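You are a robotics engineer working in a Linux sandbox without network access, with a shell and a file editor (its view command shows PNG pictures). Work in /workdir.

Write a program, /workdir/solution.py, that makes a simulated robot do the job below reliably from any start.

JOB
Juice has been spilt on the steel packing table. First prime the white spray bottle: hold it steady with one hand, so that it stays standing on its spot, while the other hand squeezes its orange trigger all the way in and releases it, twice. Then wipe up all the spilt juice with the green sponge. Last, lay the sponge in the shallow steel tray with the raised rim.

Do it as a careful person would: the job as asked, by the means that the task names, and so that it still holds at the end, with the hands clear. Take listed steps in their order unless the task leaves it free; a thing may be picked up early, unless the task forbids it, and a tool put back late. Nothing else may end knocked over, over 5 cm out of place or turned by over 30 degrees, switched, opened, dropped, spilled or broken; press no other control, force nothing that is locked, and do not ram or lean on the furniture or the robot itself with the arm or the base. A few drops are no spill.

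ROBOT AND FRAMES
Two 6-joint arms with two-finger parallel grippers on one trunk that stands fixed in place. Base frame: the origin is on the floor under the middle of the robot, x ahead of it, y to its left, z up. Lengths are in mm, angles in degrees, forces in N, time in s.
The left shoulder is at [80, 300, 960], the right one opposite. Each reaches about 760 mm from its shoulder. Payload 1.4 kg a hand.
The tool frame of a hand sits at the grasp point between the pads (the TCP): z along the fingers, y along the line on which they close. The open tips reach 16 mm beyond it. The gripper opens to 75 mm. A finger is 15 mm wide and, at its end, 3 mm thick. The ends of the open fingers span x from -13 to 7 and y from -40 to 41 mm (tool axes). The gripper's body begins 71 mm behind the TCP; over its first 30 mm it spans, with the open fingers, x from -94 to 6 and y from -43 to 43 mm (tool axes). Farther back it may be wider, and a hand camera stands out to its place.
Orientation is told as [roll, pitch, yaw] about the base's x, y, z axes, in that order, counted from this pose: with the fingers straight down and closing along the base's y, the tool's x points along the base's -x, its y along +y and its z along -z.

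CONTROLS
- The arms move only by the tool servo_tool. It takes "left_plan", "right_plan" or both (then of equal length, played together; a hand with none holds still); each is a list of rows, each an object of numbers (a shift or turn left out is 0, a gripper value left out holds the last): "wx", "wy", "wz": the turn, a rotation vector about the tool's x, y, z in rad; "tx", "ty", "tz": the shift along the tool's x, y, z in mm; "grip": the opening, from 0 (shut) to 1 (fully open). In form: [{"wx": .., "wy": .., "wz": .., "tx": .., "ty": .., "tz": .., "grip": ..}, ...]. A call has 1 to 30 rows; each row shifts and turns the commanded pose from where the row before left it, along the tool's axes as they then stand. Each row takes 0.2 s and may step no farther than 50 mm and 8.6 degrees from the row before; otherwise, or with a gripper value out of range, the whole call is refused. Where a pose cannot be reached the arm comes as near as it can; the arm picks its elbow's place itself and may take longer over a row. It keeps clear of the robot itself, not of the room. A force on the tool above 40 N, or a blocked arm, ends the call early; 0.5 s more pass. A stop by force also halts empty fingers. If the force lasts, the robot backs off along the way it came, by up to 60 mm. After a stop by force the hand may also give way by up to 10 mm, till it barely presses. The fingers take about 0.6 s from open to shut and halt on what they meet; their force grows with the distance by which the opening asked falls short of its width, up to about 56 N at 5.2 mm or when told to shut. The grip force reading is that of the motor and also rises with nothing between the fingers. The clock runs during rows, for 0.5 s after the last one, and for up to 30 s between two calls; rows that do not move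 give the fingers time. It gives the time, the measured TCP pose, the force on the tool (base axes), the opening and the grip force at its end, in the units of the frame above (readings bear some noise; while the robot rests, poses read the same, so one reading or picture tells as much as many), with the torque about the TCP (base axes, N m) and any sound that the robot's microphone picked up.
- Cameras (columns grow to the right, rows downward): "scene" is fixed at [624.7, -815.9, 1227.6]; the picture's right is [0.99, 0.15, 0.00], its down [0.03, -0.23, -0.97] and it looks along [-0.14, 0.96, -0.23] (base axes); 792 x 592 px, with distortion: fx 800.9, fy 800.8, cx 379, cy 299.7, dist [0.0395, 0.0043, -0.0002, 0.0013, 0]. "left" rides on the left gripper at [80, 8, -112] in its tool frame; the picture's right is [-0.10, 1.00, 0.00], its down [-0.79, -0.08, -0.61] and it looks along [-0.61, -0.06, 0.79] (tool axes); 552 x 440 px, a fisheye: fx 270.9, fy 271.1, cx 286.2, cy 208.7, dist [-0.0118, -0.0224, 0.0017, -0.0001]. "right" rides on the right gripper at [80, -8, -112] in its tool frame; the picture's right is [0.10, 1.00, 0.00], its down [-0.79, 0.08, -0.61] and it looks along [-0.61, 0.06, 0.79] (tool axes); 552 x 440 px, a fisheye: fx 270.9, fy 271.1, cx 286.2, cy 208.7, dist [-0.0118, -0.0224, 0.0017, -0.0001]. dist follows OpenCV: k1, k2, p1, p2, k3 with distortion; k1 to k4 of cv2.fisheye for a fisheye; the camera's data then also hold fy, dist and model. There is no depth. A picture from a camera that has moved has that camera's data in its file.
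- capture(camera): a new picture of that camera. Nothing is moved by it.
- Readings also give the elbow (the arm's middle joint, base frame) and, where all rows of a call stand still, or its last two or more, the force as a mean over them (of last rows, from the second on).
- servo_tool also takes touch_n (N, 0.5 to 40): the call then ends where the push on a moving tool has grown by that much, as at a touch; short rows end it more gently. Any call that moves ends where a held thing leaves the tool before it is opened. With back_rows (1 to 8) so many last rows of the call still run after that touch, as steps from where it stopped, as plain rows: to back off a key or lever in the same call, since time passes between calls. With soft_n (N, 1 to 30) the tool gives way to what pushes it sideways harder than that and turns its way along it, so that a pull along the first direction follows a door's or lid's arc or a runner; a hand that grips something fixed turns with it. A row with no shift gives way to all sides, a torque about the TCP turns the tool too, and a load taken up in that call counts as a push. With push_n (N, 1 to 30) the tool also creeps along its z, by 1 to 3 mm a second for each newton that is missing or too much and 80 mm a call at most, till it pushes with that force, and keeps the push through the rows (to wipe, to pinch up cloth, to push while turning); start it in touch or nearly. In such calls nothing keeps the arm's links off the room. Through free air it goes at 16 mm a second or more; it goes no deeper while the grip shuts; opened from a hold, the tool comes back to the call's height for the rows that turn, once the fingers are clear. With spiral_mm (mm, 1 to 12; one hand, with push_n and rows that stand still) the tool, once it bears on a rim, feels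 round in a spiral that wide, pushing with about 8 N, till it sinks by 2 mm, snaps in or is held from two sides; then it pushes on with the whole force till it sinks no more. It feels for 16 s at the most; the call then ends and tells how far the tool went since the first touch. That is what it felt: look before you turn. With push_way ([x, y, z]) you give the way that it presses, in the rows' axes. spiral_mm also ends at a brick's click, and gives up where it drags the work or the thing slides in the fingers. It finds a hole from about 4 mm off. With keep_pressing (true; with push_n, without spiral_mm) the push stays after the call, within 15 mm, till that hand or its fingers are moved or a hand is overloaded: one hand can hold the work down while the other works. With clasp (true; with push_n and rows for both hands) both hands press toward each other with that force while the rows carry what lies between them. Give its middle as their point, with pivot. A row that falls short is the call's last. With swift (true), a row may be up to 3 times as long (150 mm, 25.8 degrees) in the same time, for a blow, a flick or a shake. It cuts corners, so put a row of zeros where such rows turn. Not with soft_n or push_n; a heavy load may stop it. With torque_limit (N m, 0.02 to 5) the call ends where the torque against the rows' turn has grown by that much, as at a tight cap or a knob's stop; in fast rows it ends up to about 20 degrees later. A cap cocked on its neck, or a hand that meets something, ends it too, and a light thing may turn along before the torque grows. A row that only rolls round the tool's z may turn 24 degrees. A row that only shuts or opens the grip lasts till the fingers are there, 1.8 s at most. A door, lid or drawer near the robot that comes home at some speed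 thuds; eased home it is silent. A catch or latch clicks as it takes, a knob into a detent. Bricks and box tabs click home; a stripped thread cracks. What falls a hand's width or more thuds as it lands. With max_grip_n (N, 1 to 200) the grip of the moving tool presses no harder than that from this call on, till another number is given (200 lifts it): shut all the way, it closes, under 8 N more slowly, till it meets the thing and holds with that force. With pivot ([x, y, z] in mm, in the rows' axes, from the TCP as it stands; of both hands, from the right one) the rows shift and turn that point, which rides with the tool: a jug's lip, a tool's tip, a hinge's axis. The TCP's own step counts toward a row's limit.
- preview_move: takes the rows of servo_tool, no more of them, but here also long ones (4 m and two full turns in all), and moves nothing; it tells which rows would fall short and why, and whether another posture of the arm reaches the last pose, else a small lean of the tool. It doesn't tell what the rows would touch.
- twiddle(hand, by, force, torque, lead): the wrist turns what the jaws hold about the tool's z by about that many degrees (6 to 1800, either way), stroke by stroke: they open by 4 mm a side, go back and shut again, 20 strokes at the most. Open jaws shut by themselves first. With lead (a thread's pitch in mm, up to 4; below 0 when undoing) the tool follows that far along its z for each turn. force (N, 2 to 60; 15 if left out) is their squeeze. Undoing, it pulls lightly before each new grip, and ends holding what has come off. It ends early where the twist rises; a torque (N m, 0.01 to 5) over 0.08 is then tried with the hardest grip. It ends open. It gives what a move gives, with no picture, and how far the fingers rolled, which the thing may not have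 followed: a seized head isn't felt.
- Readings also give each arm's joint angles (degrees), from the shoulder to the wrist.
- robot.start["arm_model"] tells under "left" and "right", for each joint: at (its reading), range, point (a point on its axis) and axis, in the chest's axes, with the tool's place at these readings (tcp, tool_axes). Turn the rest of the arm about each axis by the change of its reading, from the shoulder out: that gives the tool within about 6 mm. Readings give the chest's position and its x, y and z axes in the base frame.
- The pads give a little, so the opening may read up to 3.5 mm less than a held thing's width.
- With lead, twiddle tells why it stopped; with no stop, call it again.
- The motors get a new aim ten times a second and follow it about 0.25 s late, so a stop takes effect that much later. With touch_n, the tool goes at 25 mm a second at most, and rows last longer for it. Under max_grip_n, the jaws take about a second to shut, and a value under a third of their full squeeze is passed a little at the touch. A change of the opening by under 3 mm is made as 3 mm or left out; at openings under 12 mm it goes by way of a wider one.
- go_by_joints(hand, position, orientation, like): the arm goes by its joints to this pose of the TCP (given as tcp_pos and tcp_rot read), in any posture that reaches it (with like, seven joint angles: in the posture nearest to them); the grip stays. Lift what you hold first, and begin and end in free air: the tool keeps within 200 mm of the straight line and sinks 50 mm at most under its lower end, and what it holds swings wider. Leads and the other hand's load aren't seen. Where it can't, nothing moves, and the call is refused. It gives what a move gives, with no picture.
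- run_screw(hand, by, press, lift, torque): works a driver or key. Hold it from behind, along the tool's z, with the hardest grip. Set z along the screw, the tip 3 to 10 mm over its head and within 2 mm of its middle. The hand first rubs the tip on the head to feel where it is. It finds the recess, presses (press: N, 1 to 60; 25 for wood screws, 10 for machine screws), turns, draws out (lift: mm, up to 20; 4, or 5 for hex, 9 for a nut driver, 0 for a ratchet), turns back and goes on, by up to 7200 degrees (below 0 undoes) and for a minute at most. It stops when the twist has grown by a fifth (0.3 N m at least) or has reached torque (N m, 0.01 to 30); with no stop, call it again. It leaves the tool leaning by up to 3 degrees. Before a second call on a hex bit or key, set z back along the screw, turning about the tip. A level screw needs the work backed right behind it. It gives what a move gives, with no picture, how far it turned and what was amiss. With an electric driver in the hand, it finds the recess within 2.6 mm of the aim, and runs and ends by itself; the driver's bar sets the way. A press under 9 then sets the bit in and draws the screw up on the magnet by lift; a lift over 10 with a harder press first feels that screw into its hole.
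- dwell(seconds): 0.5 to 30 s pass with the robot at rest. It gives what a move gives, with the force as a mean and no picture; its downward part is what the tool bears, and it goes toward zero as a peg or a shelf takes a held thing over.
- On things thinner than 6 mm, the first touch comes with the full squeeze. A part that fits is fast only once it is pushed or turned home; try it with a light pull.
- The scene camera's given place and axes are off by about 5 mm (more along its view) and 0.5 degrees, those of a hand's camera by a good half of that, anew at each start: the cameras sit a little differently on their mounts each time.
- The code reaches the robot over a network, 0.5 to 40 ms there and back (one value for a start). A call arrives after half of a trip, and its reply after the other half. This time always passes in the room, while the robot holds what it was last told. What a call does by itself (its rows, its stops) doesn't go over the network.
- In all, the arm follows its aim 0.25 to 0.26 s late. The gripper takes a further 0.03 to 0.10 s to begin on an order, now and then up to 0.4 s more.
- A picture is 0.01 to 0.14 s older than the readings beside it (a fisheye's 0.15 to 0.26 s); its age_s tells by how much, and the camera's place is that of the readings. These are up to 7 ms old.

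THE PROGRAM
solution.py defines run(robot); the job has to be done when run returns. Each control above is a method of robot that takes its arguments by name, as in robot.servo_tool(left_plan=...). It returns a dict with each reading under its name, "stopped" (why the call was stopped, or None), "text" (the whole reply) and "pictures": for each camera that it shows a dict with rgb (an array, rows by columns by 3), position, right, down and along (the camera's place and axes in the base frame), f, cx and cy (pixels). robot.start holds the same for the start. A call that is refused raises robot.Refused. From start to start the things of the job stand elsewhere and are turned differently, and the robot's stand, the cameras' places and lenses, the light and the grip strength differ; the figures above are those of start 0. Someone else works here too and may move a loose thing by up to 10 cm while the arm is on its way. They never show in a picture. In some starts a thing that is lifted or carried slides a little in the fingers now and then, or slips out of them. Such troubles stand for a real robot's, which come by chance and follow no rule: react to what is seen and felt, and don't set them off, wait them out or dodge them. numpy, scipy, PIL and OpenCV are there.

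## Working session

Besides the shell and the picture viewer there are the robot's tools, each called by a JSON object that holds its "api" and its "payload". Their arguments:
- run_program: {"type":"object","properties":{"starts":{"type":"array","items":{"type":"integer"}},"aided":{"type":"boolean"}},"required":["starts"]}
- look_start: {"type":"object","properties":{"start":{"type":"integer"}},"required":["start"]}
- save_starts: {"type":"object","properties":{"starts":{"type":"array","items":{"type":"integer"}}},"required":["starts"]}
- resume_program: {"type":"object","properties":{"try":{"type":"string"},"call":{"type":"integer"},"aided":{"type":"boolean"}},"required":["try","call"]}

Start 0 reads:
time_s: 0.0
left_tcp_pos: [306.8, 300.8, 884.9]
left_tcp_rot: [0.3, -0.4, -0.3]
left_ft_force: [-0.3, -0.3, 0.3]
left_wrist_torque: [0.0, -0.02, 0.0]
left_width: 75.1
left_finger_force: 0.0
left_joint angles: [0.0, 7.9, 0.0, 118.3, 53.5, 90.3, -0.3]
left_elbow: [116.1, 300.2, 1222.1]
right_tcp_pos: [306.8, -301.6, 884.1]
right_tcp_rot: [-0.4, -0.3, 0.2]
right_ft_force: [-0.3, -0.7, 0.2]
right_wrist_torque: [-0.02, 0.01, -0.03]
right_width: 75.1
right_finger_force: 0.0
right_joint angles: [0.0, 7.9, 0.0, 118.4, 53.4, 90.4, -0.3]
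right_elbow: [117.1, -300.1, 1221.0]
chest position: [-0.0, 0.1, 959.8]
chest axes: [[1.0, 0.0, 0.0], [0.0, 1.0, 0.0], [0.0, 0.0, 1.0]]
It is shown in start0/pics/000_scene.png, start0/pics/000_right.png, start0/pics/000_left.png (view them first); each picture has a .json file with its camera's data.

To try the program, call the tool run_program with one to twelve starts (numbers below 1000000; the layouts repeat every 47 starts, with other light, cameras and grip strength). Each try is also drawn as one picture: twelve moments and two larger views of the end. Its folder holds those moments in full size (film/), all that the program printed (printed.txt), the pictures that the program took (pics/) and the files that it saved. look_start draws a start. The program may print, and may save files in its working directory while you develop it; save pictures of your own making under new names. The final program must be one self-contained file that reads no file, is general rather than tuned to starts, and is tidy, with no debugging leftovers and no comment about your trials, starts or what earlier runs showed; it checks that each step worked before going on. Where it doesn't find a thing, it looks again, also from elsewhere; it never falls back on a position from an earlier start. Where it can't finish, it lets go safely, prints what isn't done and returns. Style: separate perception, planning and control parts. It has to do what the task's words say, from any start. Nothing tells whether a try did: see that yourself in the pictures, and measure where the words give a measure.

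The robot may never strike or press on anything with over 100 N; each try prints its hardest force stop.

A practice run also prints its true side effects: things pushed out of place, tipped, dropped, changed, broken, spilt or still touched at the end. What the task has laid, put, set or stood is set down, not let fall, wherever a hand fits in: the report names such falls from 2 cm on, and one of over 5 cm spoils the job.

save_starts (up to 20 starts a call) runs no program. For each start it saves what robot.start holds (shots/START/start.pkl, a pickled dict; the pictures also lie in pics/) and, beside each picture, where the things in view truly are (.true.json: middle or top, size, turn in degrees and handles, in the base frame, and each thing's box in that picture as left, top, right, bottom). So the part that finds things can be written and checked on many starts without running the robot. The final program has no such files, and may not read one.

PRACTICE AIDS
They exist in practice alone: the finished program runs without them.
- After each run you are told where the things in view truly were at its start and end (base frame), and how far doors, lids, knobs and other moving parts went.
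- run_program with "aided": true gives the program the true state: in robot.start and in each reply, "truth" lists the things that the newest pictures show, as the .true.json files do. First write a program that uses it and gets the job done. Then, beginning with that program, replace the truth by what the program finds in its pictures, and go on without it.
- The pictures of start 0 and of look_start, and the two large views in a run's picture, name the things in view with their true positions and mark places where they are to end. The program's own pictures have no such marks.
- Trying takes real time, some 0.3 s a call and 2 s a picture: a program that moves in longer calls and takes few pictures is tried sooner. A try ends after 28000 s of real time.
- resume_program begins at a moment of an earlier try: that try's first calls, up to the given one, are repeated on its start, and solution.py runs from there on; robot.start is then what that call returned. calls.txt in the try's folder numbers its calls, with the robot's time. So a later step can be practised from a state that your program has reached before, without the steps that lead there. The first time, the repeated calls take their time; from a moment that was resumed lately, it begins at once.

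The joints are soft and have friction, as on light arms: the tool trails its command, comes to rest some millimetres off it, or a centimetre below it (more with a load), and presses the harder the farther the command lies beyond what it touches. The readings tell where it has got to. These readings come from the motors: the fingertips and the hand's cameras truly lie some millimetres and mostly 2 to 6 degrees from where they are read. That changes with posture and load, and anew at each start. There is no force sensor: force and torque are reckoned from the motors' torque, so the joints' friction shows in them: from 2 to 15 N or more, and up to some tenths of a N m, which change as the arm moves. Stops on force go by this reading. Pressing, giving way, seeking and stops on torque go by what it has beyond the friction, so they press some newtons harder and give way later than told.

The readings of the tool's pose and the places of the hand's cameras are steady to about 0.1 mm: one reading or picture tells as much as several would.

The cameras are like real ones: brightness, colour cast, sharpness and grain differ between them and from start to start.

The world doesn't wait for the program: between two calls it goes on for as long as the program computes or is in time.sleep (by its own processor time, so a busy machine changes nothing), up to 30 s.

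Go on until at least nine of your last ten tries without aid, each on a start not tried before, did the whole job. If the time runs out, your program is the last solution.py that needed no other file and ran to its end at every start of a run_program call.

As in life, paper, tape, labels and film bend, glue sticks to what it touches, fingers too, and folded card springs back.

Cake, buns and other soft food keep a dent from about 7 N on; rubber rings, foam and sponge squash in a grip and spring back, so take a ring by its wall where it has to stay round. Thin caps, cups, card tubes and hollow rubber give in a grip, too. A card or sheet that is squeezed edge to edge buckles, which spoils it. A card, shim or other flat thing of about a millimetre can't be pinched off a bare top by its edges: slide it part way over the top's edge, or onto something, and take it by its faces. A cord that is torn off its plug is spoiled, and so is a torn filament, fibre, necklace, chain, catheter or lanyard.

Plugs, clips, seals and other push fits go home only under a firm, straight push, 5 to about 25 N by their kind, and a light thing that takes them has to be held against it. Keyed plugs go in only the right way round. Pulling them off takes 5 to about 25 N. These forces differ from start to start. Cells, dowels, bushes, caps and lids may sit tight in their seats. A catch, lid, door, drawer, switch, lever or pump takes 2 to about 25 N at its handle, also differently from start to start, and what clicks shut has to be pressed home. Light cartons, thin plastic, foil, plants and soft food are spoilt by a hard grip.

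```bash
cd /workdir; ls -laR . | head -50; cat start0/pics/*.json; nproc; python3 -c "import sys;print(sys.version)"
```

```text
.:
total 16
drwxr-xr-x  4 agent agent 4096 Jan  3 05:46 .
drwxr-xr-x 22 root  root  4096 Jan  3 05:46 ..
drwxr-xr-x  2 agent agent 4096 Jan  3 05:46 pics
drwxr-xr-x  3 agent agent 4096 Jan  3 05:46 start0

./pics:
total 8
drwxr-xr-x 2 agent agent 4096 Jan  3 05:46 .
drwxr-xr-x 4 agent agent 4096 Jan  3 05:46 ..

./start0:
total 12
drwxr-xr-x 3 agent agent 4096 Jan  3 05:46 .
drwxr-xr-x 4 agent agent 4096 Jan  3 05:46 ..
drwxr-xr-x 2 agent agent 4096 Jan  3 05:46 pics

./start0/pics:
total 1400
drwxr-xr-x 2 agent agent   4096 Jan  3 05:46 .
drwxr-xr-x 3 agent agent   4096 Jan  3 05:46 ..
-rw-r--r-- 1 agent agent    274 Jan  1  1970 000_left.json
-rw-r--r-- 1 agent agent 353998 Jan  1  1970 000_left.png
-rw-r--r-- 1 agent agent    273 Jan  1  1970 000_right.json
-rw-r--r-- 1 agent agent 331325 Jan  1  1970 000_right.png
-rw-r--r-- 1 agent agent    272 Jan  1  1970 000_scene.json
-rw-r--r-- 1 agent agent 721836 Jan  1  1970 000_scene.png
{"position": [226.6, 308.4, 996.5], "right": [0.1027, 0.9947, 0.0052], "down": [0.7814, -0.0839, 0.6185], "along": [0.6156, -0.0594, -0.7858], "f": 270.9, "cx": 286.2, "cy": 208.7, "fy": 271.1, "dist": [-0.0118, -0.0224, 0.0017, -0.0001], "model": "fisheye", "age_s": 0.192}{"position": [225.5, -309.6, 994.9], "right": [-0.1019, 0.9947, -0.0084], "down": [0.7824, 0.0853, 0.617], "along": [0.6145, 0.0563, -0.787], "f": 270.9, "cx": 286.2, "cy": 208.7, "fy": 271.1, "dist": [-0.0118, -0.0224, 0.0017, -0.0001], "model": "fisheye", "age_s": 0.168}{"position": [624.7, -815.9, 1227.6], "right": [0.9888, 0.1489, 0.0], "down": [0.0345, -0.229, -0.9728], "along": [-0.1449, 0.962, -0.2316], "f": 800.9, "cx": 379.0, "cy": 299.7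, "fy": 800.8, "dist": [0.0395, 0.0043, -0.0002, 0.0013, 0], "model": "radial", "age_s": 0.022}2
3.13.15 (main, Aug  5 2026, 12:25:43) [GCC 15.3.0]
```

View /workdir/start0/pics/000_scene.png

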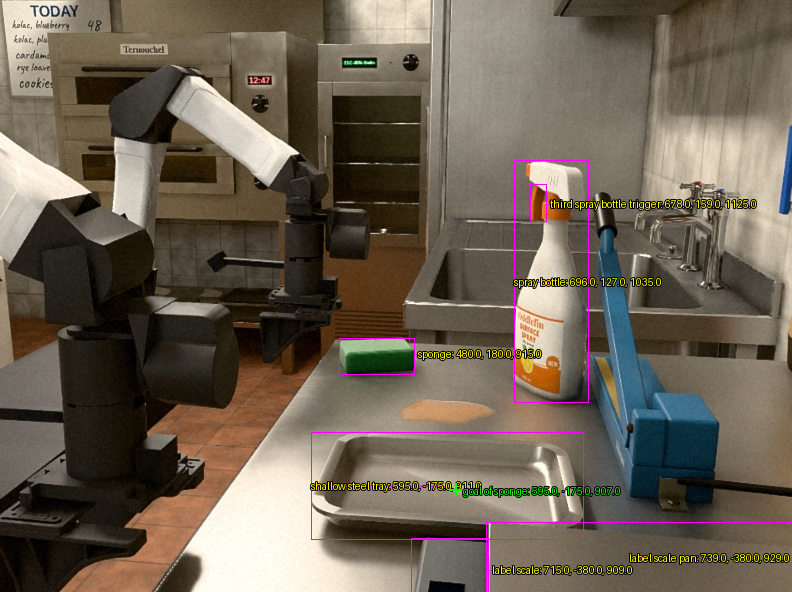

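View /workdir/start0/pics/000_right.png

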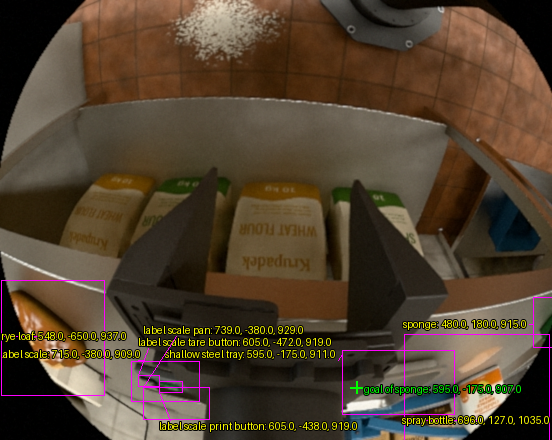

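View /workdir/start0/pics/000_left.png

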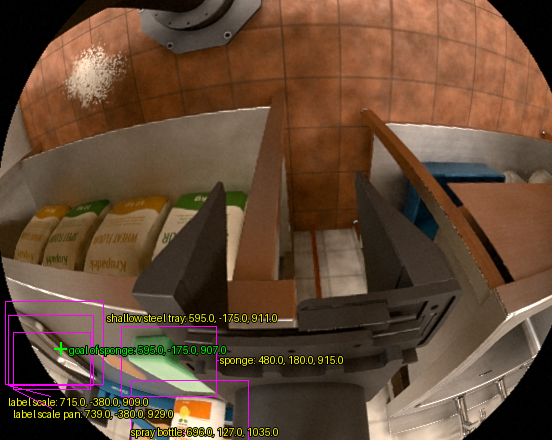

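{"api": "save_starts", "payload": {"starts": [0,1,2,3,4,5,6,7,8,9,10,11,12,13,14,15,16,17,18,19]}}

```text
shots/0: start.pkl, pics/000_scene.true.json, pics/000_right.true.json, pics/000_left.true.json
shots/1: start.pkl, pics/000_scene.true.json, pics/000_right.true.json, pics/000_left.true.json
shots/2: start.pkl, pics/000_scene.true.json, pics/000_right.true.json, pics/000_left.true.json
shots/3: start.pkl, pics/000_scene.true.json, pics/000_right.true.json, pics/000_left.true.json
shots/4: start.pkl, pics/000_scene.true.json, pics/000_right.true.json, pics/000_left.true.json
shots/5: start.pkl, pics/000_scene.true.json, pics/000_right.true.json, pics/000_left.true.json
shots/6: start.pkl, pics/000_scene.true.json, pics/000_right.true.json, pics/000_left.true.json
shots/7: start.pkl, pics/000_scene.true.json, pics/000_right.true.json, pics/000_left.true.json
shots/8: start.pkl, pics/000_scene.true.json, pics/000_right.true.json, pics/000_left.true.json
shots/9: start.pkl, pics/000_scene.true.json, pics/000_right.true.json, pics/000_left.true.json
shots/10: start.pkl, pics/000_scene.true.json, pics/000_right.true.json, pics/000_left.true.json
shots/11: start.pkl, pics/000_scene.true.json, pics/000_right.true.json, pics/000_left.true.json
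shots/12: start.pkl, pics/000_scene.true.json, pics/000_right.true.json, pics/000_left.true.json
shots/13: start.pkl, pics/000_scene.true.json, pics/000_right.true.json, pics/000_left.true.json
shots/14: start.pkl, pics/000_scene.true.json, pics/000_right.true.json, pics/000_left.true.json
shots/15: start.pkl, pics/000_scene.true.json, pics/000_right.true.json, pics/000_left.true.json
shots/16: start.pkl, pics/000_scene.true.json, pics/000_right.true.json, pics/000_left.true.json
shots/17: start.pkl, pics/000_scene.true.json, pics/000_right.true.json, pics/000_left.true.json
shots/18: start.pkl, pics/000_scene.true.json, pics/000_right.true.json, pics/000_left.true.json
shots/19: start.pkl, pics/000_scene.true.json, pics/000_right.true.json, pics/000_left.true.json
```

```bash
cd /workdir; ls -R shots/0; cat shots/0/pics/*scene*.true.json; python3 -c "
import pickle,pprint
d=pickle.load(open('shots/0/start.pkl','rb'))
for k,v in d.items():
    if k!='pictures': print(k); pprint.pprint(v,width=200)
    else:
        for c,p in v.items(): print(c,{a:b for a,b in p.items() if a!='rgb'})
"; pip list 2>/dev/null; free -g
```

```text
shots/0:
pics
start.pkl

shots/0/pics:
000_left.json
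000_left.png
000_left.true.json
000_right.json
000_right.png
000_right.true.json
000_scene.json
000_scene.png
000_scene.true.json
{"time_s": 0.0, "things": [{"name": "spray bottle", "centre": [696.0, 127.0, 1035.0], "size": [111.0, 58.0, 270.0], "yaw": -60.0, "tilt": 0, "foot_top_z": [900.0, 1170.0], "box": [514, 160, 588, 402]}, {"name": "third spray bottle trigger", "centre": [678.0, 159.0, 1125.0], "handles": [[674.0, 165.0, 1120.0]], "moves": "turns", "axis": [-0.87, -0.49, 0.0], "pivot": [680.0, 155.0, 1148.0], "now": -0.0, "shut_open": [0.0, 20.0], "box": [530, 184, 546, 221]}, {"name": "sponge", "centre": [480.0, 180.0, 915.0], "corners": [[511.0, 221.0, 917.0], [430.0, 192.0, 917.0], [449.0, 139.0, 917.0], [530.0, 168.0, 917.0]], "top_z": 930.0, "box": [339, 338, 414, 374]}, {"name": "shallow steel tray", "centre": [595.0, -175.0, 911.0], "size": [200.0, 150.0, 22.0], "yaw": 1.0, "tilt": 0, "foot_top_z": [900.0, 922.0], "box": [311, 432, 583, 539]}, {"name": "label scale print button", "centre": [605.0, -438.0, 919.0], "handles": [[605.0, -438.0, 922.0]], "moves": "slides", "axis": [0.0, 0.0, -1.0], "now": -0.0, "shut_open": [0.0, 3.0]}, {"name": "label scale tare button", "centre": [605.0, -472.0, 919.0], "handles": [[605.0, -472.0, 922.0]], "moves": "slides", "axis": [0.0, 0.0, -1.0], "now": -0.0, "shut_open": [0.0, 3.0]}, {"name": "label scale", "centre": [715.0, -380.0, 909.0], "size": [220.0, 265.0, 18.0], "yaw": -90.0, "tilt": 0, "foot_top_z": [900.0, 917.0], "box": [411, 538, 488, 605]}, {"name": "rye loaf", "centre": [548.0, -650.0, 937.0], "size": [165.0, 157.0, 75.0], "yaw": 20.0, "tilt": 0, "foot_top_z": [900.0, 975.0]}, {"name": "label scale pan", "centre": [739.0, -380.0, 929.0], "moves": "slides", "axis": [0.0, 0.0, -1.0], "now": 0.2, "shut_open": [0.0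, 9.0], "box": [486, 522, 795, 608]}]}stopped
None
text
('time_s: 0.0\n'
 'left_tcp_pos: [306.8, 300.8, 884.9]\n'
 'left_tcp_rot: [0.3, -0.4, -0.3]\n'
 'left_ft_force: [-0.3, -0.3, 0.3]\n'
 'left_wrist_torque: [0.0, -0.02, 0.0]\n'
 'left_width: 75.1\n'
 'left_finger_force: 0.0\n'
 'left_joint angles: [0.0, 7.9, 0.0, 118.3, 53.5, 90.3, -0.3]\n'
 'left_elbow: [116.1, 300.2, 1222.1]\n'
 'right_tcp_pos: [306.8, -301.6, 884.1]\n'
 'right_tcp_rot: [-0.4, -0.3, 0.2]\n'
 'right_ft_force: [-0.3, -0.7, 0.2]\n'
 'right_wrist_torque: [-0.02, 0.01, -0.03]\n'
 'right_width: 75.1\n'
 'right_finger_force: 0.0\n'
 'right_joint angles: [0.0, 7.9, 0.0, 118.4, 53.4, 90.4, -0.3]\n'
 'right_elbow: [117.1, -300.1, 1221.0]\n'
 'chest position: [-0.0, 0.1, 959.8]\n'
 'chest axes: [[1.0, 0.0, 0.0], [0.0, 1.0, 0.0], [0.0, 0.0, 1.0]]')
time_s
0.0
left_tcp_pos
[306.8, 300.8, 884.9]
left_tcp_rot
[0.3, -0.4, -0.3]
left_ft_force
[-0.3, -0.3, 0.3]
left_wrist_torque
[0.0, -0.02, 0.0]
left_width
75.1
left_finger_force
0.0
left_joint angles
[0.0, 7.9, 0.0, 118.3, 53.5, 90.3, -0.3]
left_elbow
[116.1, 300.2, 1222.1]
right_tcp_pos
[306.8, -301.6, 884.1]
right_tcp_rot
[-0.4, -0.3, 0.2]
right_ft_force
[-0.3, -0.7, 0.2]
right_wrist_torque
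[-0.02, 0.01, -0.03]
right_width
75.1
right_finger_force
0.0
right_joint angles
[0.0, 7.9, 0.0, 118.4, 53.4, 90.4, -0.3]
right_elbow
[117.1, -300.1, 1221.0]
chest position
[-0.0, 0.1, 959.8]
chest axes
[[1.0, 0.0, 0.0], [0.0, 1.0, 0.0], [0.0, 0.0, 1.0]]
scene {'position': array([ 624.7, -815.9, 1227.6]), 'right': array([0.9888, 0.1489, 0.    ]), 'down': array([ 0.0345, -0.229 , -0.9728]), 'along': array([-0.1449,  0.962 , -0.2316]), 'f': 800.9, 'cx': 379.0, 'cy': 299.7, 'fy': 800.8, 'dist': array([ 0.0395,  0.0043, -0.0002,  0.0013,  0.    ]), 'model': 'radial', 'age_s': 0.022}
right {'position': array([ 225.5, -309.6,  994.9]), 'right': array([-0.1019,  0.9947, -0.0084]), 'down': array([0.7824, 0.0853, 0.617 ]), 'along': array([ 0.6145,  0.0563, -0.787 ]), 'f': 270.9, 'cx': 286.2, 'cy': 208.7, 'fy': 271.1, 'dist': array([-0.0118, -0.0224,  0.0017, -0.0001]), 'model': 'fisheye', 'age_s': 0.168}
left {'position': array([226.6, 308.4, 996.5]), 'right': array([0.1027, 0.9947, 0.0052]), 'down': array([ 0.7814, -0.0839,  0.6185]), 'along': array([ 0.6156, -0.0594, -0.7858]), 'f': 270.9, 'cx': 286.2, 'cy': 208.7, 'fy': 271.1, 'dist': array([-0.0118, -0.0224,  0.0017, -0.0001]), 'model': 'fisheye', 'age_s': 0.192}
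arm_model
{'left': {'at': [0.04, 7.85, 0.0, 118.28, 53.51, 90.28, -0.3],
          'axis': [[0.0, 0.0, -1.0], [0.0007, 1.0, 0.0], [0.0, 0.0, 0.0], [0.0007, 1.0, 0.0], [0.0007, 1.0, 0.0], [1.0, -0.0007, 0.0063], [-0.0063, -0.0049, 1.0]],
          'point': [[60.0, 300.0, -40.9], [80.0, 300.0, 0.0], [80.0, 300.0, 0.0], [116.1, 299.9, 261.5], [349.3, 299.8, 165.5], [389.3, 299.8, 91.8], [350.0, 300.0, 56.2]],
          'range': [[-148.0, 173.0], [-88.0, 118.0], [0.0, 0.0], [2.0, 175.0], [-88.0, 88.0], [2.0, 178.0], [-118.0, 118.0]],
          'slides': [False, False, False, False, False, False, False],
          'tcp': [306.8, 300.9, -75.0],
          'tool_axes': [[-1.0, 0.006, -0.0063], [0.0059, 1.0, 0.005], [0.0063, 0.0049, -1.0]]},
 'right': {'at': [-0.04, 7.95, 0.0, 118.38, 53.38, 90.41, -0.25],
           'axis': [[0.0, 0.0, 1.0], [0.0006, 1.0, 0.0], [0.0, 0.0, 0.0], [0.0006, 1.0, 0.0], [0.0006, 1.0, 0.0], [-1.0, 0.0006, -0.005], [0.005, -0.0071, -1.0]],
           'point': [[60.0, -300.0, -40.9], [80.0, -300.0, 0.0], [80.0, -300.0, 0.0], [116.5, -300.0, 261.5], [349.4, -300.2, 164.7], [389.3, -300.2, 90.8], [350.0, -300.4, 55.4]],
           'range': [[-148.0, 173.0], [-88.0, 118.0], [0.0, 0.0], [2.0, 175.0], [-88.0, 88.0], [2.0, 178.0], [-118.0, 118.0]],
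           'slides': [False, False, False, False, False, False, False],
           'tcp': [306.6, -301.5, -75.9],
           'tool_axes': [[-1.0, -0.0038, -0.0049], [-0.0037, 1.0, -0.0071], [0.005, -0.0071, -1.0]]}}
               total        used        free      shared  buff/cache   available
Mem:               3           0           3           0           0           3
Swap:              0           0           0
```

{"api": "save_starts", "payload": {"starts": [20,21,22,23,24,25,26,27,28,29,30,31,32,33,34,35]}}

```text
shots/20: start.pkl, pics/000_scene.true.json, pics/000_right.true.json, pics/000_left.true.json
shots/21: start.pkl, pics/000_scene.true.json, pics/000_right.true.json, pics/000_left.true.json
shots/22: start.pkl, pics/000_scene.true.json, pics/000_right.true.json, pics/000_left.true.json
shots/23: start.pkl, pics/000_scene.true.json, pics/000_right.true.json, pics/000_left.true.json
shots/24: start.pkl, pics/000_scene.true.json, pics/000_right.true.json, pics/000_left.true.json
shots/25: start.pkl, pics/000_scene.true.json, pics/000_right.true.json, pics/000_left.true.json
shots/26: start.pkl, pics/000_scene.true.json, pics/000_right.true.json, pics/000_left.true.json
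shots/27: start.pkl, pics/000_scene.true.json, pics/000_right.true.json, pics/000_left.true.json
shots/28: start.pkl, pics/000_scene.true.json, pics/000_right.true.json, pics/000_left.true.json
shots/29: start.pkl, pics/000_scene.true.json, pics/000_right.true.json, pics/000_left.true.json
shots/30: start.pkl, pics/000_scene.true.json, pics/000_right.true.json, pics/000_left.true.json
shots/31: start.pkl, pics/000_scene.true.json, pics/000_right.true.json, pics/000_left.true.json
shots/32: start.pkl, pics/000_scene.true.json, pics/000_right.true.json, pics/000_left.true.json
shots/33: start.pkl, pics/000_scene.true.json, pics/000_right.true.json, pics/000_left.true.json
shots/34: start.pkl, pics/000_scene.true.json, pics/000_right.true.json, pics/000_left.true.json
shots/35: start.pkl, pics/000_scene.true.json, pics/000_right.true.json, pics/000_left.true.json
```

```bash
cd /workdir; cat > summ.py <<'E'
import json,pickle,glob,os,numpy as np
for s in sorted(int(x) for x in os.listdir('shots')):
    d=pickle.load(open(f'shots/{s}/start.pkl','rb'))
    T={}
    for c in ['left','right','scene']:
        for t in json.load(open(f'shots/{s}/pics/000_{c}.true.json'))['things']: T[t['name']]=t
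    p=d['pictures']['scene']
    print(s,'cam',p['position'],p['along'].round(2),p['f'],p['rgb'].shape,'chest',d['chest position'],d['left_tcp_pos'])
    for n,t in T.items():
        if 'button' in n or 'pan' in n: continue
        print('    ',n,{k:v for k,v in t.items() if k not in('name','box','moves','tilt','now')})
E
python3 summ.py | head -150
python3 -c "
from PIL import Image
for k in range(3):
    W=Image.new('RGB',(4*528,3*395))
    for i in range(12):
        W.paste(Image.open(f'shots/{k*12+i}/pics/000_scene.png').resize((528,395),Image.LANCZOS),(i%4*528,i//4*395))
    W.save(f'/tmp/m{k}.png')
"
```

```text
0 cam [ 624.7 -815.9 1227.6] [-0.14  0.96 -0.23] 800.9 (592, 792, 3) chest [-0.0, 0.1, 959.8] [306.8, 300.8, 884.9]
     spray bottle {'centre': [696.0, 127.0, 1035.0], 'size': [111.0, 58.0, 270.0], 'yaw': -60.0, 'foot_top_z': [900.0, 1170.0]}
     third spray bottle trigger {'centre': [678.0, 159.0, 1125.0], 'handles': [[674.0, 165.0, 1120.0]], 'axis': [-0.87, -0.49, 0.0], 'pivot': [680.0, 155.0, 1148.0], 'shut_open': [0.0, 20.0]}
     sponge {'centre': [480.0, 180.0, 915.0], 'corners': [[511.0, 221.0, 917.0], [430.0, 192.0, 917.0], [449.0, 139.0, 917.0], [530.0, 168.0, 917.0]], 'top_z': 930.0}
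     shallow steel tray {'centre': [595.0, -175.0, 911.0], 'size': [200.0, 150.0, 22.0], 'yaw': 1.0, 'foot_top_z': [900.0, 922.0]}
     label scale {'centre': [715.0, -380.0, 909.0], 'size': [220.0, 265.0, 18.0], 'yaw': -90.0, 'foot_top_z': [900.0, 917.0]}
     rye loaf {'centre': [548.0, -650.0, 937.0], 'size': [165.0, 157.0, 75.0], 'yaw': 20.0, 'foot_top_z': [900.0, 975.0]}
1 cam [ 886.1  805.5 1194.2] [-0.29 -0.95 -0.13] 800.9 (592, 792, 3) chest [-0.1, -0.0, 960.1] [396.7, 301.5, 885.1]
     spray bottle {'centre': [821.0, 216.0, 1035.0], 'size': [111.0, 58.0, 270.0], 'yaw': -172.0, 'foot_top_z': [900.0, 1170.0]}
     third spray bottle trigger {'centre': [858.0, 222.0, 1125.0], 'handles': [[865.0, 223.0, 1120.0]], 'axis': [-0.14, 0.99, 0.0], 'pivot': [854.0, 221.0, 1148.0], 'shut_open': [0.0, 20.0]}
     sponge {'centre': [480.0, 130.0, 915.0], 'corners': [[511.0, 171.0, 917.0], [430.0, 142.0, 917.0], [449.0, 89.0, 917.0], [530.0, 118.0, 917.0]], 'top_z': 930.0}
     shallow steel tray {'centre': [549.0, -190.0, 911.0], 'size': [200.0, 150.0, 22.0], 'yaw': 176.0, 'foot_top_z': [900.0, 922.0]}
     label scale {'centre': [716.0, -430.0, 909.0], 'size': [220.0, 265.0, 18.0], 'yaw': -90.0, 'foot_top_z': [900.0, 917.0]}
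2 cam [ 655.  -761.9 1377.2] [-0.18  0.88 -0.45] 719.5 (592, 792, 3) chest [0.0, 0.0, 960.0] [397.3, 302.5, 885.9]
     spray bottle {'centre': [604.0, 131.0, 1035.0], 'size': [111.0, 58.0, 270.0], 'yaw': 10.0, 'foot_top_z': [900.0, 1170.0]}
     third spray bottle trigger {'centre': [567.0, 124.0, 1125.0], 'handles': [[561.0, 123.0, 1120.0]], 'axis': [0.18, -0.98, 0.0], 'pivot': [572.0, 125.0, 1148.0], 'shut_open': [0.0, 20.0]}
     sponge {'centre': [480.0, 80.0, 915.0], 'corners': [[511.0, 121.0, 917.0], [430.0, 92.0, 917.0], [449.0, 39.0, 917.0], [530.0, 68.0, 917.0]], 'top_z': 930.0}
     shallow steel tray {'centre': [631.0, -234.0, 911.0], 'size': [200.0, 150.0, 22.0], 'yaw': 176.0, 'foot_top_z': [900.0, 922.0]}
3 cam [ 918.3 -661.7 1206.7] [-0.57  0.8  -0.2 ] 766.8 (592, 792, 3) chest [-0.0, 0.0, 959.9] [398.4, 301.2, 885.9]
     spray bottle {'centre': [651.0, 142.0, 1035.0], 'size': [111.0, 58.0, 270.0], 'yaw': -140.0, 'foot_top_z': [900.0, 1170.0]}
     third spray bottle trigger {'centre': [679.0, 165.0, 1125.0], 'handles': [[684.0, 170.0, 1120.0]], 'axis': [-0.64, 0.77, 0.0], 'pivot': [676.0, 162.0, 1148.0], 'shut_open': [0.0, 20.0]}
     sponge {'centre': [430.0, 130.0, 915.0], 'corners': [[461.0, 171.0, 917.0], [380.0, 142.0, 917.0], [399.0, 89.0, 917.0], [480.0, 118.0, 917.0]], 'top_z': 930.0}
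     shallow steel tray {'centre': [529.0, -197.0, 911.0], 'size': [200.0, 150.0, 22.0], 'yaw': -1.0, 'foot_top_z': [900.0, 922.0]}
     label scale {'centre': [672.0, -430.0, 909.0], 'size': [220.0, 265.0, 18.0], 'yaw': -90.0, 'foot_top_z': [900.0, 917.0]}
     bag sealer bar {'centre': [713.0, 23.0, 1019.0], 'handles': [[713.0, 172.0, 1100.0]], 'axis': [1.0, 0.0, 0.0], 'pivot': [713.0, -155.0, 942.0], 'shut_open': [0.0, 22.0]}
     rye loaf {'centre': [505.0, -700.0, 937.0], 'size': [165.0, 157.0, 75.0], 'yaw': 20.0, 'foot_top_z': [900.0, 975.0]}
4 cam [ 578.7 -765.6 1316.3] [-0.14  0.92 -0.36] 762.4 (592, 792, 3) chest [-0.2, -0.1, 960.0] [305.7, 302.2, 884.2]
     spray bottle {'centre': [545.0, 195.0, 1035.0], 'size': [111.0, 58.0, 270.0], 'yaw': 112.0, 'foot_top_z': [900.0, 1170.0]}
     third spray bottle trigger {'centre': [558.0, 161.0, 1125.0], 'handles': [[561.0, 154.0, 1120.0]], 'axis': [0.93, 0.37, 0.0], 'pivot': [557.0, 164.0, 1148.0], 'shut_open': [0.0, 20.0]}
     sponge {'centre': [430.0, 180.0, 915.0], 'corners': [[461.0, 221.0, 917.0], [380.0, 192.0, 917.0], [399.0, 139.0, 917.0], [480.0, 168.0, 917.0]], 'top_z': 930.0}
     shallow steel tray {'centre': [568.0, -160.0, 911.0], 'size': [200.0, 150.0, 22.0], 'yaw': 136.0, 'foot_top_z': [900.0, 922.0]}
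     label scale {'centre': [627.0, -413.0, 909.0], 'size': [220.0, 265.0, 18.0], 'yaw': -90.0, 'foot_top_z': [900.0, 917.0]}
     rye loaf {'centre': [460.0, -683.0, 937.0], 'size': [165.0, 157.0, 75.0], 'yaw': 20.0, 'foot_top_z': [900.0, 975.0]}
5 cam [ 882.   663.6 1340.1] [-0.51 -0.77 -0.37] 800.9 (592, 792, 3) chest [-0.2, 0.0, 960.0] [398.7, 299.7, 885.4]
     spray bottle {'centre': [665.0, 195.0, 1035.0], 'size': [111.0, 58.0, 270.0], 'yaw': 146.0, 'foot_top_z': [900.0, 1170.0]}
     third spray bottle trigger {'centre': [696.0, 174.0, 1125.0], 'handles': [[701.0, 170.0, 1120.0]], 'axis': [0.55, 0.83, 0.0], 'pivot': [692.0, 177.0, 1148.0], 'shut_open': [0.0, 20.0]}
     sponge {'centre': [530.0, 180.0, 915.0], 'corners': [[561.0, 221.0, 917.0], [480.0, 192.0, 917.0], [499.0, 139.0, 917.0], [580.0, 168.0, 917.0]], 'top_z': 930.0}
     shallow steel tray {'centre': [576.0, -115.0, 911.0], 'size': [200.0, 150.0, 22.0], 'yaw': 1.0, 'foot_top_z': [900.0, 922.0]}
     label scale {'centre': [704.0, -380.0, 909.0], 'size': [220.0, 265.0, 18.0], 'yaw': -90.0, 'foot_top_z': [900.0, 917.0]}
     rye loaf {'centre': [537.0, -650.0, 937.0], 'size': [165.0, 157.0, 75.0], 'yaw': 20.0, 'foot_top_z': [900.0, 975.0]}
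6 cam [ 564.4 -812.2 1212.9] [-0.11  0.97 -0.23] 800.9 (592, 792, 3) chest [-0.1, 0.0, 960.0] [399.6, 300.6, 885.2]
     spray bottle {'centre': [635.0, 149.0, 1035.0], 'size': [111.0, 58.0, 270.0], 'yaw': -172.0, 'foot_top_z': [900.0, 1170.0]}
     third spray bottle trigger {'centre': [672.0, 154.0, 1125.0], 'handles': [[679.0, 155.0, 1120.0]], 'axis': [-0.13, 0.99, 0.0], 'pivot': [668.0, 154.0, 1148.0], 'shut_open': [0.0, 20.0]}
     sponge {'centre': [480.0, 130.0, 915.0], 'corners': [[511.0, 171.0, 917.0], [430.0, 142.0, 917.0], [449.0, 89.0, 917.0], [530.0, 118.0, 917.0]], 'top_z': 930.0}
     shallow steel tray {'centre': [533.0, -191.0, 911.0], 'size': [200.0, 150.0, 22.0], 'yaw': 164.0, 'foot_top_z': [900.0, 922.0]}
     label scale {'centre': [704.0, -430.0, 909.0], 'size': [220.0, 265.0, 18.0], 'yaw': -90.0, 'foot_top_z': [900.0, 917.0]}
7 cam [ 885.6 -647.1 1269.4] [-0.56  0.78 -0.3 ] 800.9 (592, 792, 3) chest [-0.0, 0.1, 959.9] [395.2, 300.5, 888.6]
     spray bottle {'centre': [620.0, 99.0, 1035.0], 'size': [111.0, 58.0, 270.0], 'yaw': 178.0, 'foot_top_z': [900.0, 1170.0]}
     third spray bottle trigger {'centre': [657.0, 98.0, 1125.0], 'handles': [[664.0, 98.0, 1120.0]], 'axis': [0.03, 1.0, 0.0], 'pivot': [653.0, 98.0, 1148.0], 'shut_open': [0.0, 20.0]}
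     sponge {'centre': [430.0, 130.0, 915.0], 'corners': [[461.0, 171.0, 917.0], [380.0, 142.0, 917.0], [399.0, 89.0, 917.0], [480.0, 118.0, 917.0]], 'top_z': 930.0}
     shallow steel tray {'centre': [542.0, -216.0, 911.0], 'size': [200.0, 150.0, 22.0], 'yaw': -176.0, 'foot_top_z': [900.0, 922.0]}
     label scale {'centre': [627.0, -455.0, 909.0], 'size': [220.0, 265.0, 18.0], 'yaw': -90.0, 'foot_top_z': [900.0, 917.0]}
     bag sealer bar {'centre': [713.0, 23.0, 1019.0], 'handles': [[713.0, 172.0, 1100.0]], 'axis': [1.0, 0.0, 0.0], 'pivot': [713.0, -155.0, 942.0], 'shut_open': [0.0, 22.0]}
8 cam [ 651.4 -789.4 1204.6] [-0.2   0.96 -0.2 ] 800.9 (592, 792, 3) chest [0.0, -0.0, 960.0] [307.9, 297.6, 884.9]
     spray bottle {'centre': [657.0, 173.0, 1035.0], 'size': [111.0, 58.0, 270.0], 'yaw': -54.0, 'foot_top_z': [900.0, 1170.0]}
     third spray bottle trigger {'centre': [635.0, 203.0, 1125.0], 'handles': [[631.0, 208.0, 1120.0]], 'axis': [-0.81, -0.59, 0.0], 'pivot': [637.0, 199.0, 1148.0], 'shut_open': [0.0, 20.0]}
     sponge {'centre': [430.0, 180.0, 915.0], 'corners': [[461.0, 221.0, 917.0], [380.0, 192.0, 917.0], [399.0, 139.0, 917.0], [480.0, 168.0, 917.0]], 'top_z': 930.0}
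     shallow steel tray {'centre': [509.0, -166.0, 911.0], 'size': [200.0, 150.0, 22.0], 'yaw': 0.0, 'foot_top_z': [900.0, 922.0]}
     label scale {'centre': [655.0, -380.0, 909.0], 'size': [220.0, 265.0, 18.0], 'yaw': -90.0, 'foot_top_z': [900.0, 917.0]}
     rye loaf {'centre': [488.0, -650.0, 937.0], 'size': [165.0, 157.0, 75.0], 'yaw': 20.0, 'foot_top_z': [900.0, 975.0]}
9 cam [ 746.7  749.  1330.4] [-0.26 -0.91 -0.32] 800.9 (592, 792, 3) chest [0.0, -0.0, 959.9] [397.5, 297.6, 885.1]
     spray bottle {'centre': [738.0, 58.0, 1035.0], 'size': [111.0, 58.0, 270.0], 'yaw': 9.0, 'foot_top_z': [900.0, 1170.0]}
     third spray bottle trigger {'centre': [701.0, 52.0, 1125.0], 'handles': [[695.0, 51.0, 1120.0]], 'axis': [0.15, -0.99, 0.0], 'pivot': [705.0, 53.0, 1148.0], 'shut_open': [0.0, 20.0]}
     sponge {'centre': [530.0, 80.0, 915.0], 'corners': [[561.0, 121.0, 917.0], [480.0, 92.0, 917.0], [499.0, 39.0, 917.0], [580.0, 68.0, 917.0]], 'top_z': 930.0}
     shallow steel tray {'centre': [586.0, -220.0, 911.0], 'size': [200.0, 150.0, 22.0], 'yaw': -180.0, 'foot_top_z': [900.0, 922.0]}
     label scale {'centre': [761.0, -480.0, 909.0], 'size': [220.0, 265.0, 18.0], 'yaw': -90.0, 'foot_top_z': [900.0, 917.0]}
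10 cam [ 420.9 -789.8 1294. ] [ 0.    0.95 -0.32] 800.9 (592, 792, 3) chest [-0.1, -0.1, 960.1] [304.6, 298.2, 884.1]
     spray bottle {'centre': [627.0, 173.0, 1035.0], 'size': [111.0, 58.0, 270.0], 'yaw': -145.0, 'foot_top_z': [900.0, 1170.0]}
     third spray bottle trigger {'centre': [657.0, 194.0, 1125.0], 'handles': [[663.0, 198.0, 1120.0]], 'axis': [-0.57, 0.82, 0.0], 'pivot': [654.0, 192.0, 1148.0], 'shut_open': [0.0, 20.0]}
     sponge {'centre': [430.0, 180.0, 915.0], 'corners': [[461.0, 221.0, 917.0], [380.0, 192.0, 917.0], [399.0, 139.0, 917.0], [480.0, 168.0, 917.0]], 'top_z': 930.0}
     shallow steel tray {'centre': [515.0, -171.0, 911.0], 'size': [200.0, 150.0, 22.0], 'yaw': -179.0, 'foot_top_z': [900.0, 922.0]}
     label scale {'centre': [600.0, -380.0, 909.0], 'size': [220.0, 265.0, 18.0], 'yaw': -90.0, 'foot_top_z': [900.0, 917.0]}
     rye loaf {'centre': [433.0, -650.0, 937.0], 'size': [165.0, 157.0, 75.0], 'yaw': 20.0, 'foot_top_z': [900.0, 975.0]}
11 cam [ 656.2 -794.9 1190.1] [-0.21  0.95 -0.21] 800.9 (592, 792, 3) chest [-0.1, -0.1, 960.0] [392.9, 300.6, 888.1]
     spray bottle {'centre': [633.0, 159.0, 1035.0], 'size': [111.0, 58.0, 270.0], 'yaw': 77.0, 'foot_top_z': [900.0, 1170.0]}
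     third spray bottle trigger {'centre': [625.0, 123.0, 1125.0], 'handles': [[624.0, 116.0, 1120.0]], 'axis': [0.97, -0.23, 0.0], 'pivot': [626.0, 127.0, 1148.0], 'shut_open': [0.0, 20.0]}
     sponge {'centre': [480.0, 130.0, 915.0], 'corners': [[511.0, 171.0, 917.0], [430.0, 142.0, 917.0], [449.0, 89.0, 917.0], [530.0, 118.0, 917.0]], 'top_z': 930.0}
     shallow steel tray {'centre': [493.0, -218.0, 911.0], 'size': [200.0, 150.0, 22.0], 'yaw': -95.0, 'foot_top_z': [900.0, 922.0]}
     label scale {'centre': [677.0, -460.0, 909.0], 'size': [220.0, 265.0, 18.0], 'yaw': -90.0, 'foot_top_z': [900.0, 917.0]}
12 cam [ 686.  -932.9 1338.7] [-0.31  0.9  -0.31] 736.3 (592, 792, 3) chest [-0.1, -0.1, 960.0] [306.7, 299.8, 1033.5]
     spray bottle {'centre': [707.0, 203.0, 1035.0], 'size': [111.0, 58.0, 270.0], 'yaw': 157.0, 'foot_top_z': [900.0, 1170.0]}
     third spray bottle trigger {'centre': [741.0, 189.0, 1125.0], 'handles': [[747.0, 186.0, 1120.0]], 'axis': [0.39, 0.92, 0.0], 'pivot': [737.0, 190.0, 1148.0], 'shut_open': [0.0, 20.0]}
     sponge {'centre': [380.0, 130.0, 915.0], 'corners': [[411.0, 171.0, 917.0], [330.0, 142.0, 917.0], [349.0, 89.0, 917.0], [430.0, 118.0, 917.0]], 'top_z': 930.0}
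     shallow steel tray {'centre': [486.0, -195.0, 911.0], 'size': [200.0, 150.0, 22.0], 'yaw': -21.0, 'foot_top_z': [900.0, 922.0]}
     rye loaf {'centre': [456.0, -700.0, 937.0], 'size': [165.0, 157.0, 75.0], 'yaw': 20.0, 'foot_top_z': [900.0, 975.0]}
     label scale {'centre': [623.0, -430.0, 909.0], 'size': [220.0, 265.0, 18.0], 'yaw': -90.0, 'foot_top_z': [900.0, 917.0]}
13 cam [1015.5  588.6 1375.7] [-0.61 -0.68 -0.41] 800.9 (592, 792, 3) chest [-0.1, -0.1, 959.8] [396.9, 299.7, 885.2]
     spray bottle {'centre': [667.0, 178.0, 1035.0], 'size': [111.0, 58.0, 270.0], 'yaw': -84.0, 'foot_top_z': [900.0, 1170.0]}
     third spray bottle trigger {'centre': [663.0, 215.0, 1125.0], 'handles': [[662.0, 222.0, 1120.0]], 'axis': [-1.0, -0.1, 0.0], 'pivot': [664.0, 211.0, 1148.0], 'shut_open': [0.0, 20.0]}
     sponge {'centre': [530.0, 130.0, 915.0], 'corners': [[561.0, 171.0, 917.0], [480.0, 142.0, 917.0], [499.0, 89.0, 917.0], [580.0, 118.0, 917.0]], 'top_z': 930.0}
     shallow steel tray {'centre': [680.0, -205.0, 911.0], 'size': [200.0, 150.0, 22.0], 'yaw': 3.0, 'foot_top_z': [900.0, 922.0]}
     label scale {'centre': [772.0, -430.0, 909.0], 'size': [220.0, 265.0, 18.0], 'yaw': -90.0, 'foot_top_z': [900.0, 917.0]}
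14 cam [ 865.2 -649.5 1350.3] [-0.5   0.79 -0.37] 800.9 (592, 792, 3) chest [-0.1, 0.1, 960.1] [303.5, 300.5, 885.8]
     spray bottle {'centre': [597.0, 176.0, 1035.0], 'size': [111.0, 58.0, 270.0], 'yaw': 86.0, 'foot_top_z': [900.0, 1170.0]}
     third spray bottle trigger {'centre': [594.0, 139.0, 1125.0], 'handles': [[593.0, 132.0, 1120.0]], 'axis': [1.0, -0.08, 0.0], 'pivot': [594.0, 143.0, 1148.0], 'shut_open': [0.0, 20.0]}
     sponge {'centre': [480.0, 180.0, 915.0], 'corners': [[511.0, 221.0, 917.0], [430.0, 192.0, 917.0], [449.0, 139.0, 917.0], [530.0, 168.0, 917.0]], 'top_z': 930.0}
     shallow steel tray {'centre': [543.0, -137.0, 911.0], 'size': [200.0, 150.0, 22.0], 'yaw': -169.0, 'foot_top_z': [900.0, 922.0]}
     label scale {'centre': [648.0, -380.0, 909.0], 'size': [220.0, 265.0, 18.0], 'yaw': -90.0, 'foot_top_z': [900.0, 917.0]}
     rye loaf {'centre': [481.0, -650.0, 937.0], 'size': [165.0, 157.0, 75.0], 'yaw': 20.0, 'foot_top_z': [900.0, 975.0]}
15 cam [ 784.6  821.3 1271.9] [-0.16 -0.96 -0.25] 800.9 (592, 792, 3) chest [0.0, 0.1, 960.0] [398.3, 299.8, 885.2]
     spray bottle {'centre': [820.0, 189.0, 1035.0], 'size': [111.0, 58.0, 270.0], 'yaw': 11.0, 'foot_top_z': [900.0, 1170.0]}
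     third spray bottle trigger {'centre': [784.0, 182.0, 1125.0], 'handles': [[777.0, 180.0, 1120.0]], 'axis': [0.19, -0.98, 0.0], 'pivot': [788.0, 182.0, 1148.0], 'shut_open': [0.0, 20.0]}
     sponge {'centre': [480.0, 130.0, 915.0], 'corners': [[511.0, 171.0, 917.0], [430.0, 142.0, 917.0], [449.0, 89.0, 917.0], [530.0, 118.0, 917.0]], 'top_z': 930.0}
     shallow steel tray {'centre': [612.0, -196.0, 911.0], 'size': [200.0, 150.0, 22.0], 'yaw': 87.0, 'foot_top_z': [900.0, 922.0]}
     label scale {'centre': [711.0, -430.0, 909.0], 'size': [220.0, 265.0, 18.0], 'yaw': -90.0, 'foot_top_z': [900.0, 917.0]}
16 cam [ 360.6 -816.2 1238.8] [ 0.16  0.95 -0.26] 800.9 (592, 792, 3) chest [-0.1, -0.1, 959.9] [396.7, 301.5, 886.5]
     spray bottle {'centre': [623.0, 99.0, 1035.0], 'size': [111.0, 58.0, 270.0], 'yaw': 161.0, 'foot_top_z': [900.0, 1170.0]}
     third spray bottle trigger {'centre': [658.0, 87.0, 1125.0], 'handles': [[664.0, 85.0, 1120.0]], 'axis': [0.33, 0.94, 0.0], 'pivot': [654.0, 88.0, 1148.0], 'shut_open': [0.0, 20.0]}
     sponge {'centre': [480.0, 130.0, 915.0], 'corners': [[511.0, 171.0, 917.0], [430.0, 142.0, 917.0], [449.0, 89.0, 917.0], [530.0, 118.0, 917.0]], 'top_z': 930.0}
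     shallow steel tray {'centre': [633.0, -199.0, 911.0], 'size': [200.0, 150.0, 22.0], 'yaw': -168.0, 'foot_top_z': [900.0, 922.0]}
     label scale {'centre': [703.0, -430.0, 909.0], 'size': [220.0, 265.0, 18.0], 'yaw': -90.0, 'foot_top_z': [900.0, 917.0]}
17 cam [ 448.5 -819.9 1299.1] [ 0.06  0.93 -0.36] 738.2 (592, 792, 3) chest [0.0, -0.1, 960.2] [397.5, 299.1, 884.4]
     spray bottle {'centre': [694.0, 50.0, 1035.0], 'size': [111.0, 58.0, 270.0], 'yaw': -72.0, 'foot_top_z': [900.0, 1170.0]}
     third spray bottle trigger {'centre': [683.0, 85.0, 1125.0], 'handles': [[681.0, 92.0, 1120.0]], 'axis': [-0.95, -0.3, 0.0], 'pivot': [684.0, 81.0, 1148.0], 'shut_open': [0.0, 20.0]}
     sponge {'centre': [480.0, 80.0, 915.0], 'corners': [[511.0, 121.0, 917.0], [430.0, 92.0, 917.0], [449.0, 39.0, 917.0], [530.0, 68.0, 917.0]], 'top_z': 930.0}
     shallow steel tray {'centre': [613.0, -250.0, 911.0], 'size': [200.0, 150.0, 22.0], 'yaw': 162.0, 'foot_top_z': [900.0, 922.0]}
     label scale {'centre': [694.0, -480.0, 909.0], 'size': [220.0, 265.0, 18.0], 'yaw': -90.0, 'foot_top_z': [900.0, 917.0]}
18 cam [ 565.  -815.6 1245.4] [-0.07  0.95 -0.29] 771.4 (592, 792, 3) chest [0.0, 0.1, 960.1] [397.2, 299.4, 885.8]
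     spray bottle {'centre': [604.0, 139.0, 1035.0], 'size': [111.0, 58.0, 270.0], 'yaw': 110.0, 'foot_top_z': [900.0, 1170.0]}
     third spray bottle trigger {'centre': [616.0, 104.0, 1125.0], 'handles': [[618.0, 98.0, 1120.0]], 'axis': [0.94, 0.33, 0.0], 'pivot': [615.0, 108.0, 1148.0], 'shut_open': [0.0, 20.0]}
     sponge {'centre': [480.0, 80.0, 915.0], 'corners': [[511.0, 121.0, 917.0], [430.0, 92.0, 917.0], [449.0, 39.0, 917.0], [530.0, 68.0, 917.0]], 'top_z': 930.0}
     shallow steel tray {'centre': [618.0, -260.0, 911.0], 'size': [200.0, 150.0, 22.0], 'yaw': 0.0, 'foot_top_z': [900.0, 922.0]}
     label scale {'centre': [695.0, -480.0, 909.0], 'size': [220.0, 265.0, 18.0], 'yaw': -90.0, 'foot_top_z': [900.0, 917.0]}
19 cam [ 754.8 -698.7 1392.8] [-0.33  0.83 -0.46] 736.3 (592, 792, 3) chest [0.0, 0.1, 960.2] [396.3, 301.2, 885.3]
     spray bottle {'centre': [653.0, 205.0, 1035.0], 'size': [111.0, 58.0, 270.0], 'yaw': 166.0, 'foot_top_z': [900.0, 1170.0]}
     third spray bottle trigger {'centre': [689.0, 196.0, 1125.0], 'handles': [[696.0, 195.0, 1120.0]], 'axis': [0.24, 0.97, 0.0], 'pivot': [685.0, 197.0, 1148.0], 'shut_open': [0.0, 20.0]}
     sponge {'centre': [530.0, 130.0, 915.0], 'corners': [[561.0, 171.0, 917.0], [480.0, 142.0, 917.0], [499.0, 89.0, 917.0], [580.0, 118.0, 917.0]], 'top_z': 930.0}
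     shallow steel tray {'centre': [589.0, -210.0, 911.0], 'size': [200.0, 150.0, 22.0], 'yaw': -172.0, 'foot_top_z': [900.0, 922.0]}
     label scale {'centre': [695.0, -430.0, 909.0], 'size': [220.0, 265.0, 18.0], 'yaw': -90.0, 'foot_top_z': [900.0, 917.0]}
     rye loaf {'centre': [528.0, -700.0, 937.0], 'size': [165.0, 157.0, 75.0], 'yaw': 20.0, 'foot_top_z': [900.0, 975.0]}
20 cam [ 405.2 -761.3 1378. ] [ 0.05  0.9  -0.44] 702.0 (592, 792, 3) chest [0.0, 0.1, 960.1] [397.0, 300.6, 885.5]
     spray bottle {'centre': [589.0, 205.0, 1035.0], 'size': [111.0, 58.0, 270.0], 'yaw': 5.0, 'foot_top_z': [900.0, 1170.0]}
     third spray bottle trigger {'centre': [552.0, 202.0, 1125.0], 'handles': [[545.0, 201.0, 1120.0]], 'axis': [0.09, -1.0, 0.0], 'pivot': [556.0, 202.0, 1148.0], 'shut_open': [0.0, 20.0]}
     sponge {'centre': [480.0, 130.0, 915.0], 'corners': [[511.0, 171.0, 917.0], [430.0, 142.0, 917.0], [449.0, 89.0, 917.0], [530.0, 118.0, 917.0]], 'top_z': 930.0}
     shallow steel tray {'centre': [574.0, -202.0, 911.0], 'size': [200.0, 150.0, 22.0], 'yaw': -88.0, 'foot_top_z': [900.0, 922.0]}
     label scale {'centre': [713.0, -430.0, 909.0], 'size': [220.0, 265.0, 18.0], 'yaw': -90.0, 'foot_top_z': [900.0, 917.0]}
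21 cam [ 690.4 -792.8 1210.8] [-0.26  0.93 -0.24] 800.9 (592, 792, 3) chest [0.0, -0.1, 960.0] [396.4, 299.7, 886.1]
     spray bottle {'centre': [615.0, 215.0, 1035.0], 'size': [111.0, 58.0, 270.0], 'yaw': -166.0, 'foot_top_z': [900.0, 1170.0]}
     third spray bottle trigger {'centre': [651.0, 223.0, 1125.0], 'handles': [[658.0, 225.0, 1120.0]], 'axis': [-0.23, 0.97, 0.0], 'pivot': [647.0, 222.0, 1148.0], 'shut_open': [0.0, 20.0]}
     sponge {'centre': [480.0, 130.0, 915.0], 'corners': [[511.0, 171.0, 917.0], [430.0, 142.0, 917.0], [449.0, 89.0, 917.0], [530.0, 118.0, 917.0]], 'top_z': 930.0}
     shallow steel tray {'centre': [600.0, -203.0, 911.0], 'size': [200.0, 150.0, 22.0], 'yaw': -108.0, 'foot_top_z': [900.0, 922.0]}
     label scale {'centre': [677.0, -463.0, 909.0], 'size': [220.0, 265.0, 18.0], 'yaw': -90.0, 'foot_top_z': [900.0, 917.0]}
22 cam [ 824.1 -812.4 1272.6] [-0.29  0.91 -0.28] 800.9 (592, 792, 3) chest [0.0, -0.2, 960.1] [396.7, 299.1, 884.6]
     spray bottle {'centre': [819.0, 215.0, 1035.0], 'size': [111.0, 58.0, 270.0], 'yaw': -159.0, 'foot_top_z': [900.0, 1170.0]}
     third spray bottle trigger {'centre': [854.0, 228.0, 1125.0], 'handles': [[860.0, 231.0, 1120.0]], 'axis': [-0.36, 0.93, 0.0], 'pivot': [850.0, 227.0, 1148.0], 'shut_open': [0.0, 20.0]}
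     sponge {'centre': [480.0, 130.0, 915.0], 'corners': [[511.0, 171.0, 917.0], [430.0, 142.0, 917.0], [449.0, 89.0, 917.0], [530.0, 118.0, 917.0]], 'top_z': 930.0}
     shallow steel tray {'centre': [609.0, -217.0, 911.0], 'size': [200.0, 150.0, 22.0], 'yaw': 176.0, 'foot_top_z': [900.0, 922.0]}
     label scale {'centre': [706.0, -430.0, 909.0], 'size': [220.0, 265.0, 18.0], 'yaw': -90.0, 'foot_top_z': [900.0, 917.0]}
23 cam [  410.2 -1079.9  1521.2] [ 0.03  0.91 -0.42] 800.9 (592, 792, 3) chest [0.2, 0.0, 959.9] [397.5, 302.7, 884.1]
     spray bottle {'centre': [585.0, 192.0, 1035.0], 'size': [111.0, 58.0, 270.0], 'yaw': 162.0, 'foot_top_z': [900.0, 1170.0]}Traceback (most recent call last):
  File "/workdir/summ.py", line 8, in <module>
    print(s,'cam',p['position'],p['along'].round(2),p['f'],p['rgb'].shape,'chest',d['chest position'],d['left_tcp_pos'])
    ~~~~~^^^^^^^^^^^^^^^^^^^^^^^^^^^^^^^^^^^^^^^^^^^^^^^^^^^^^^^^^^^^^^^^^^^^^^^^^^^^^^^^^^^^^^^^^^^^^^^^^^^^^^^^^^^^^^^
BrokenPipeError: [Errno 32] Broken pipe
```

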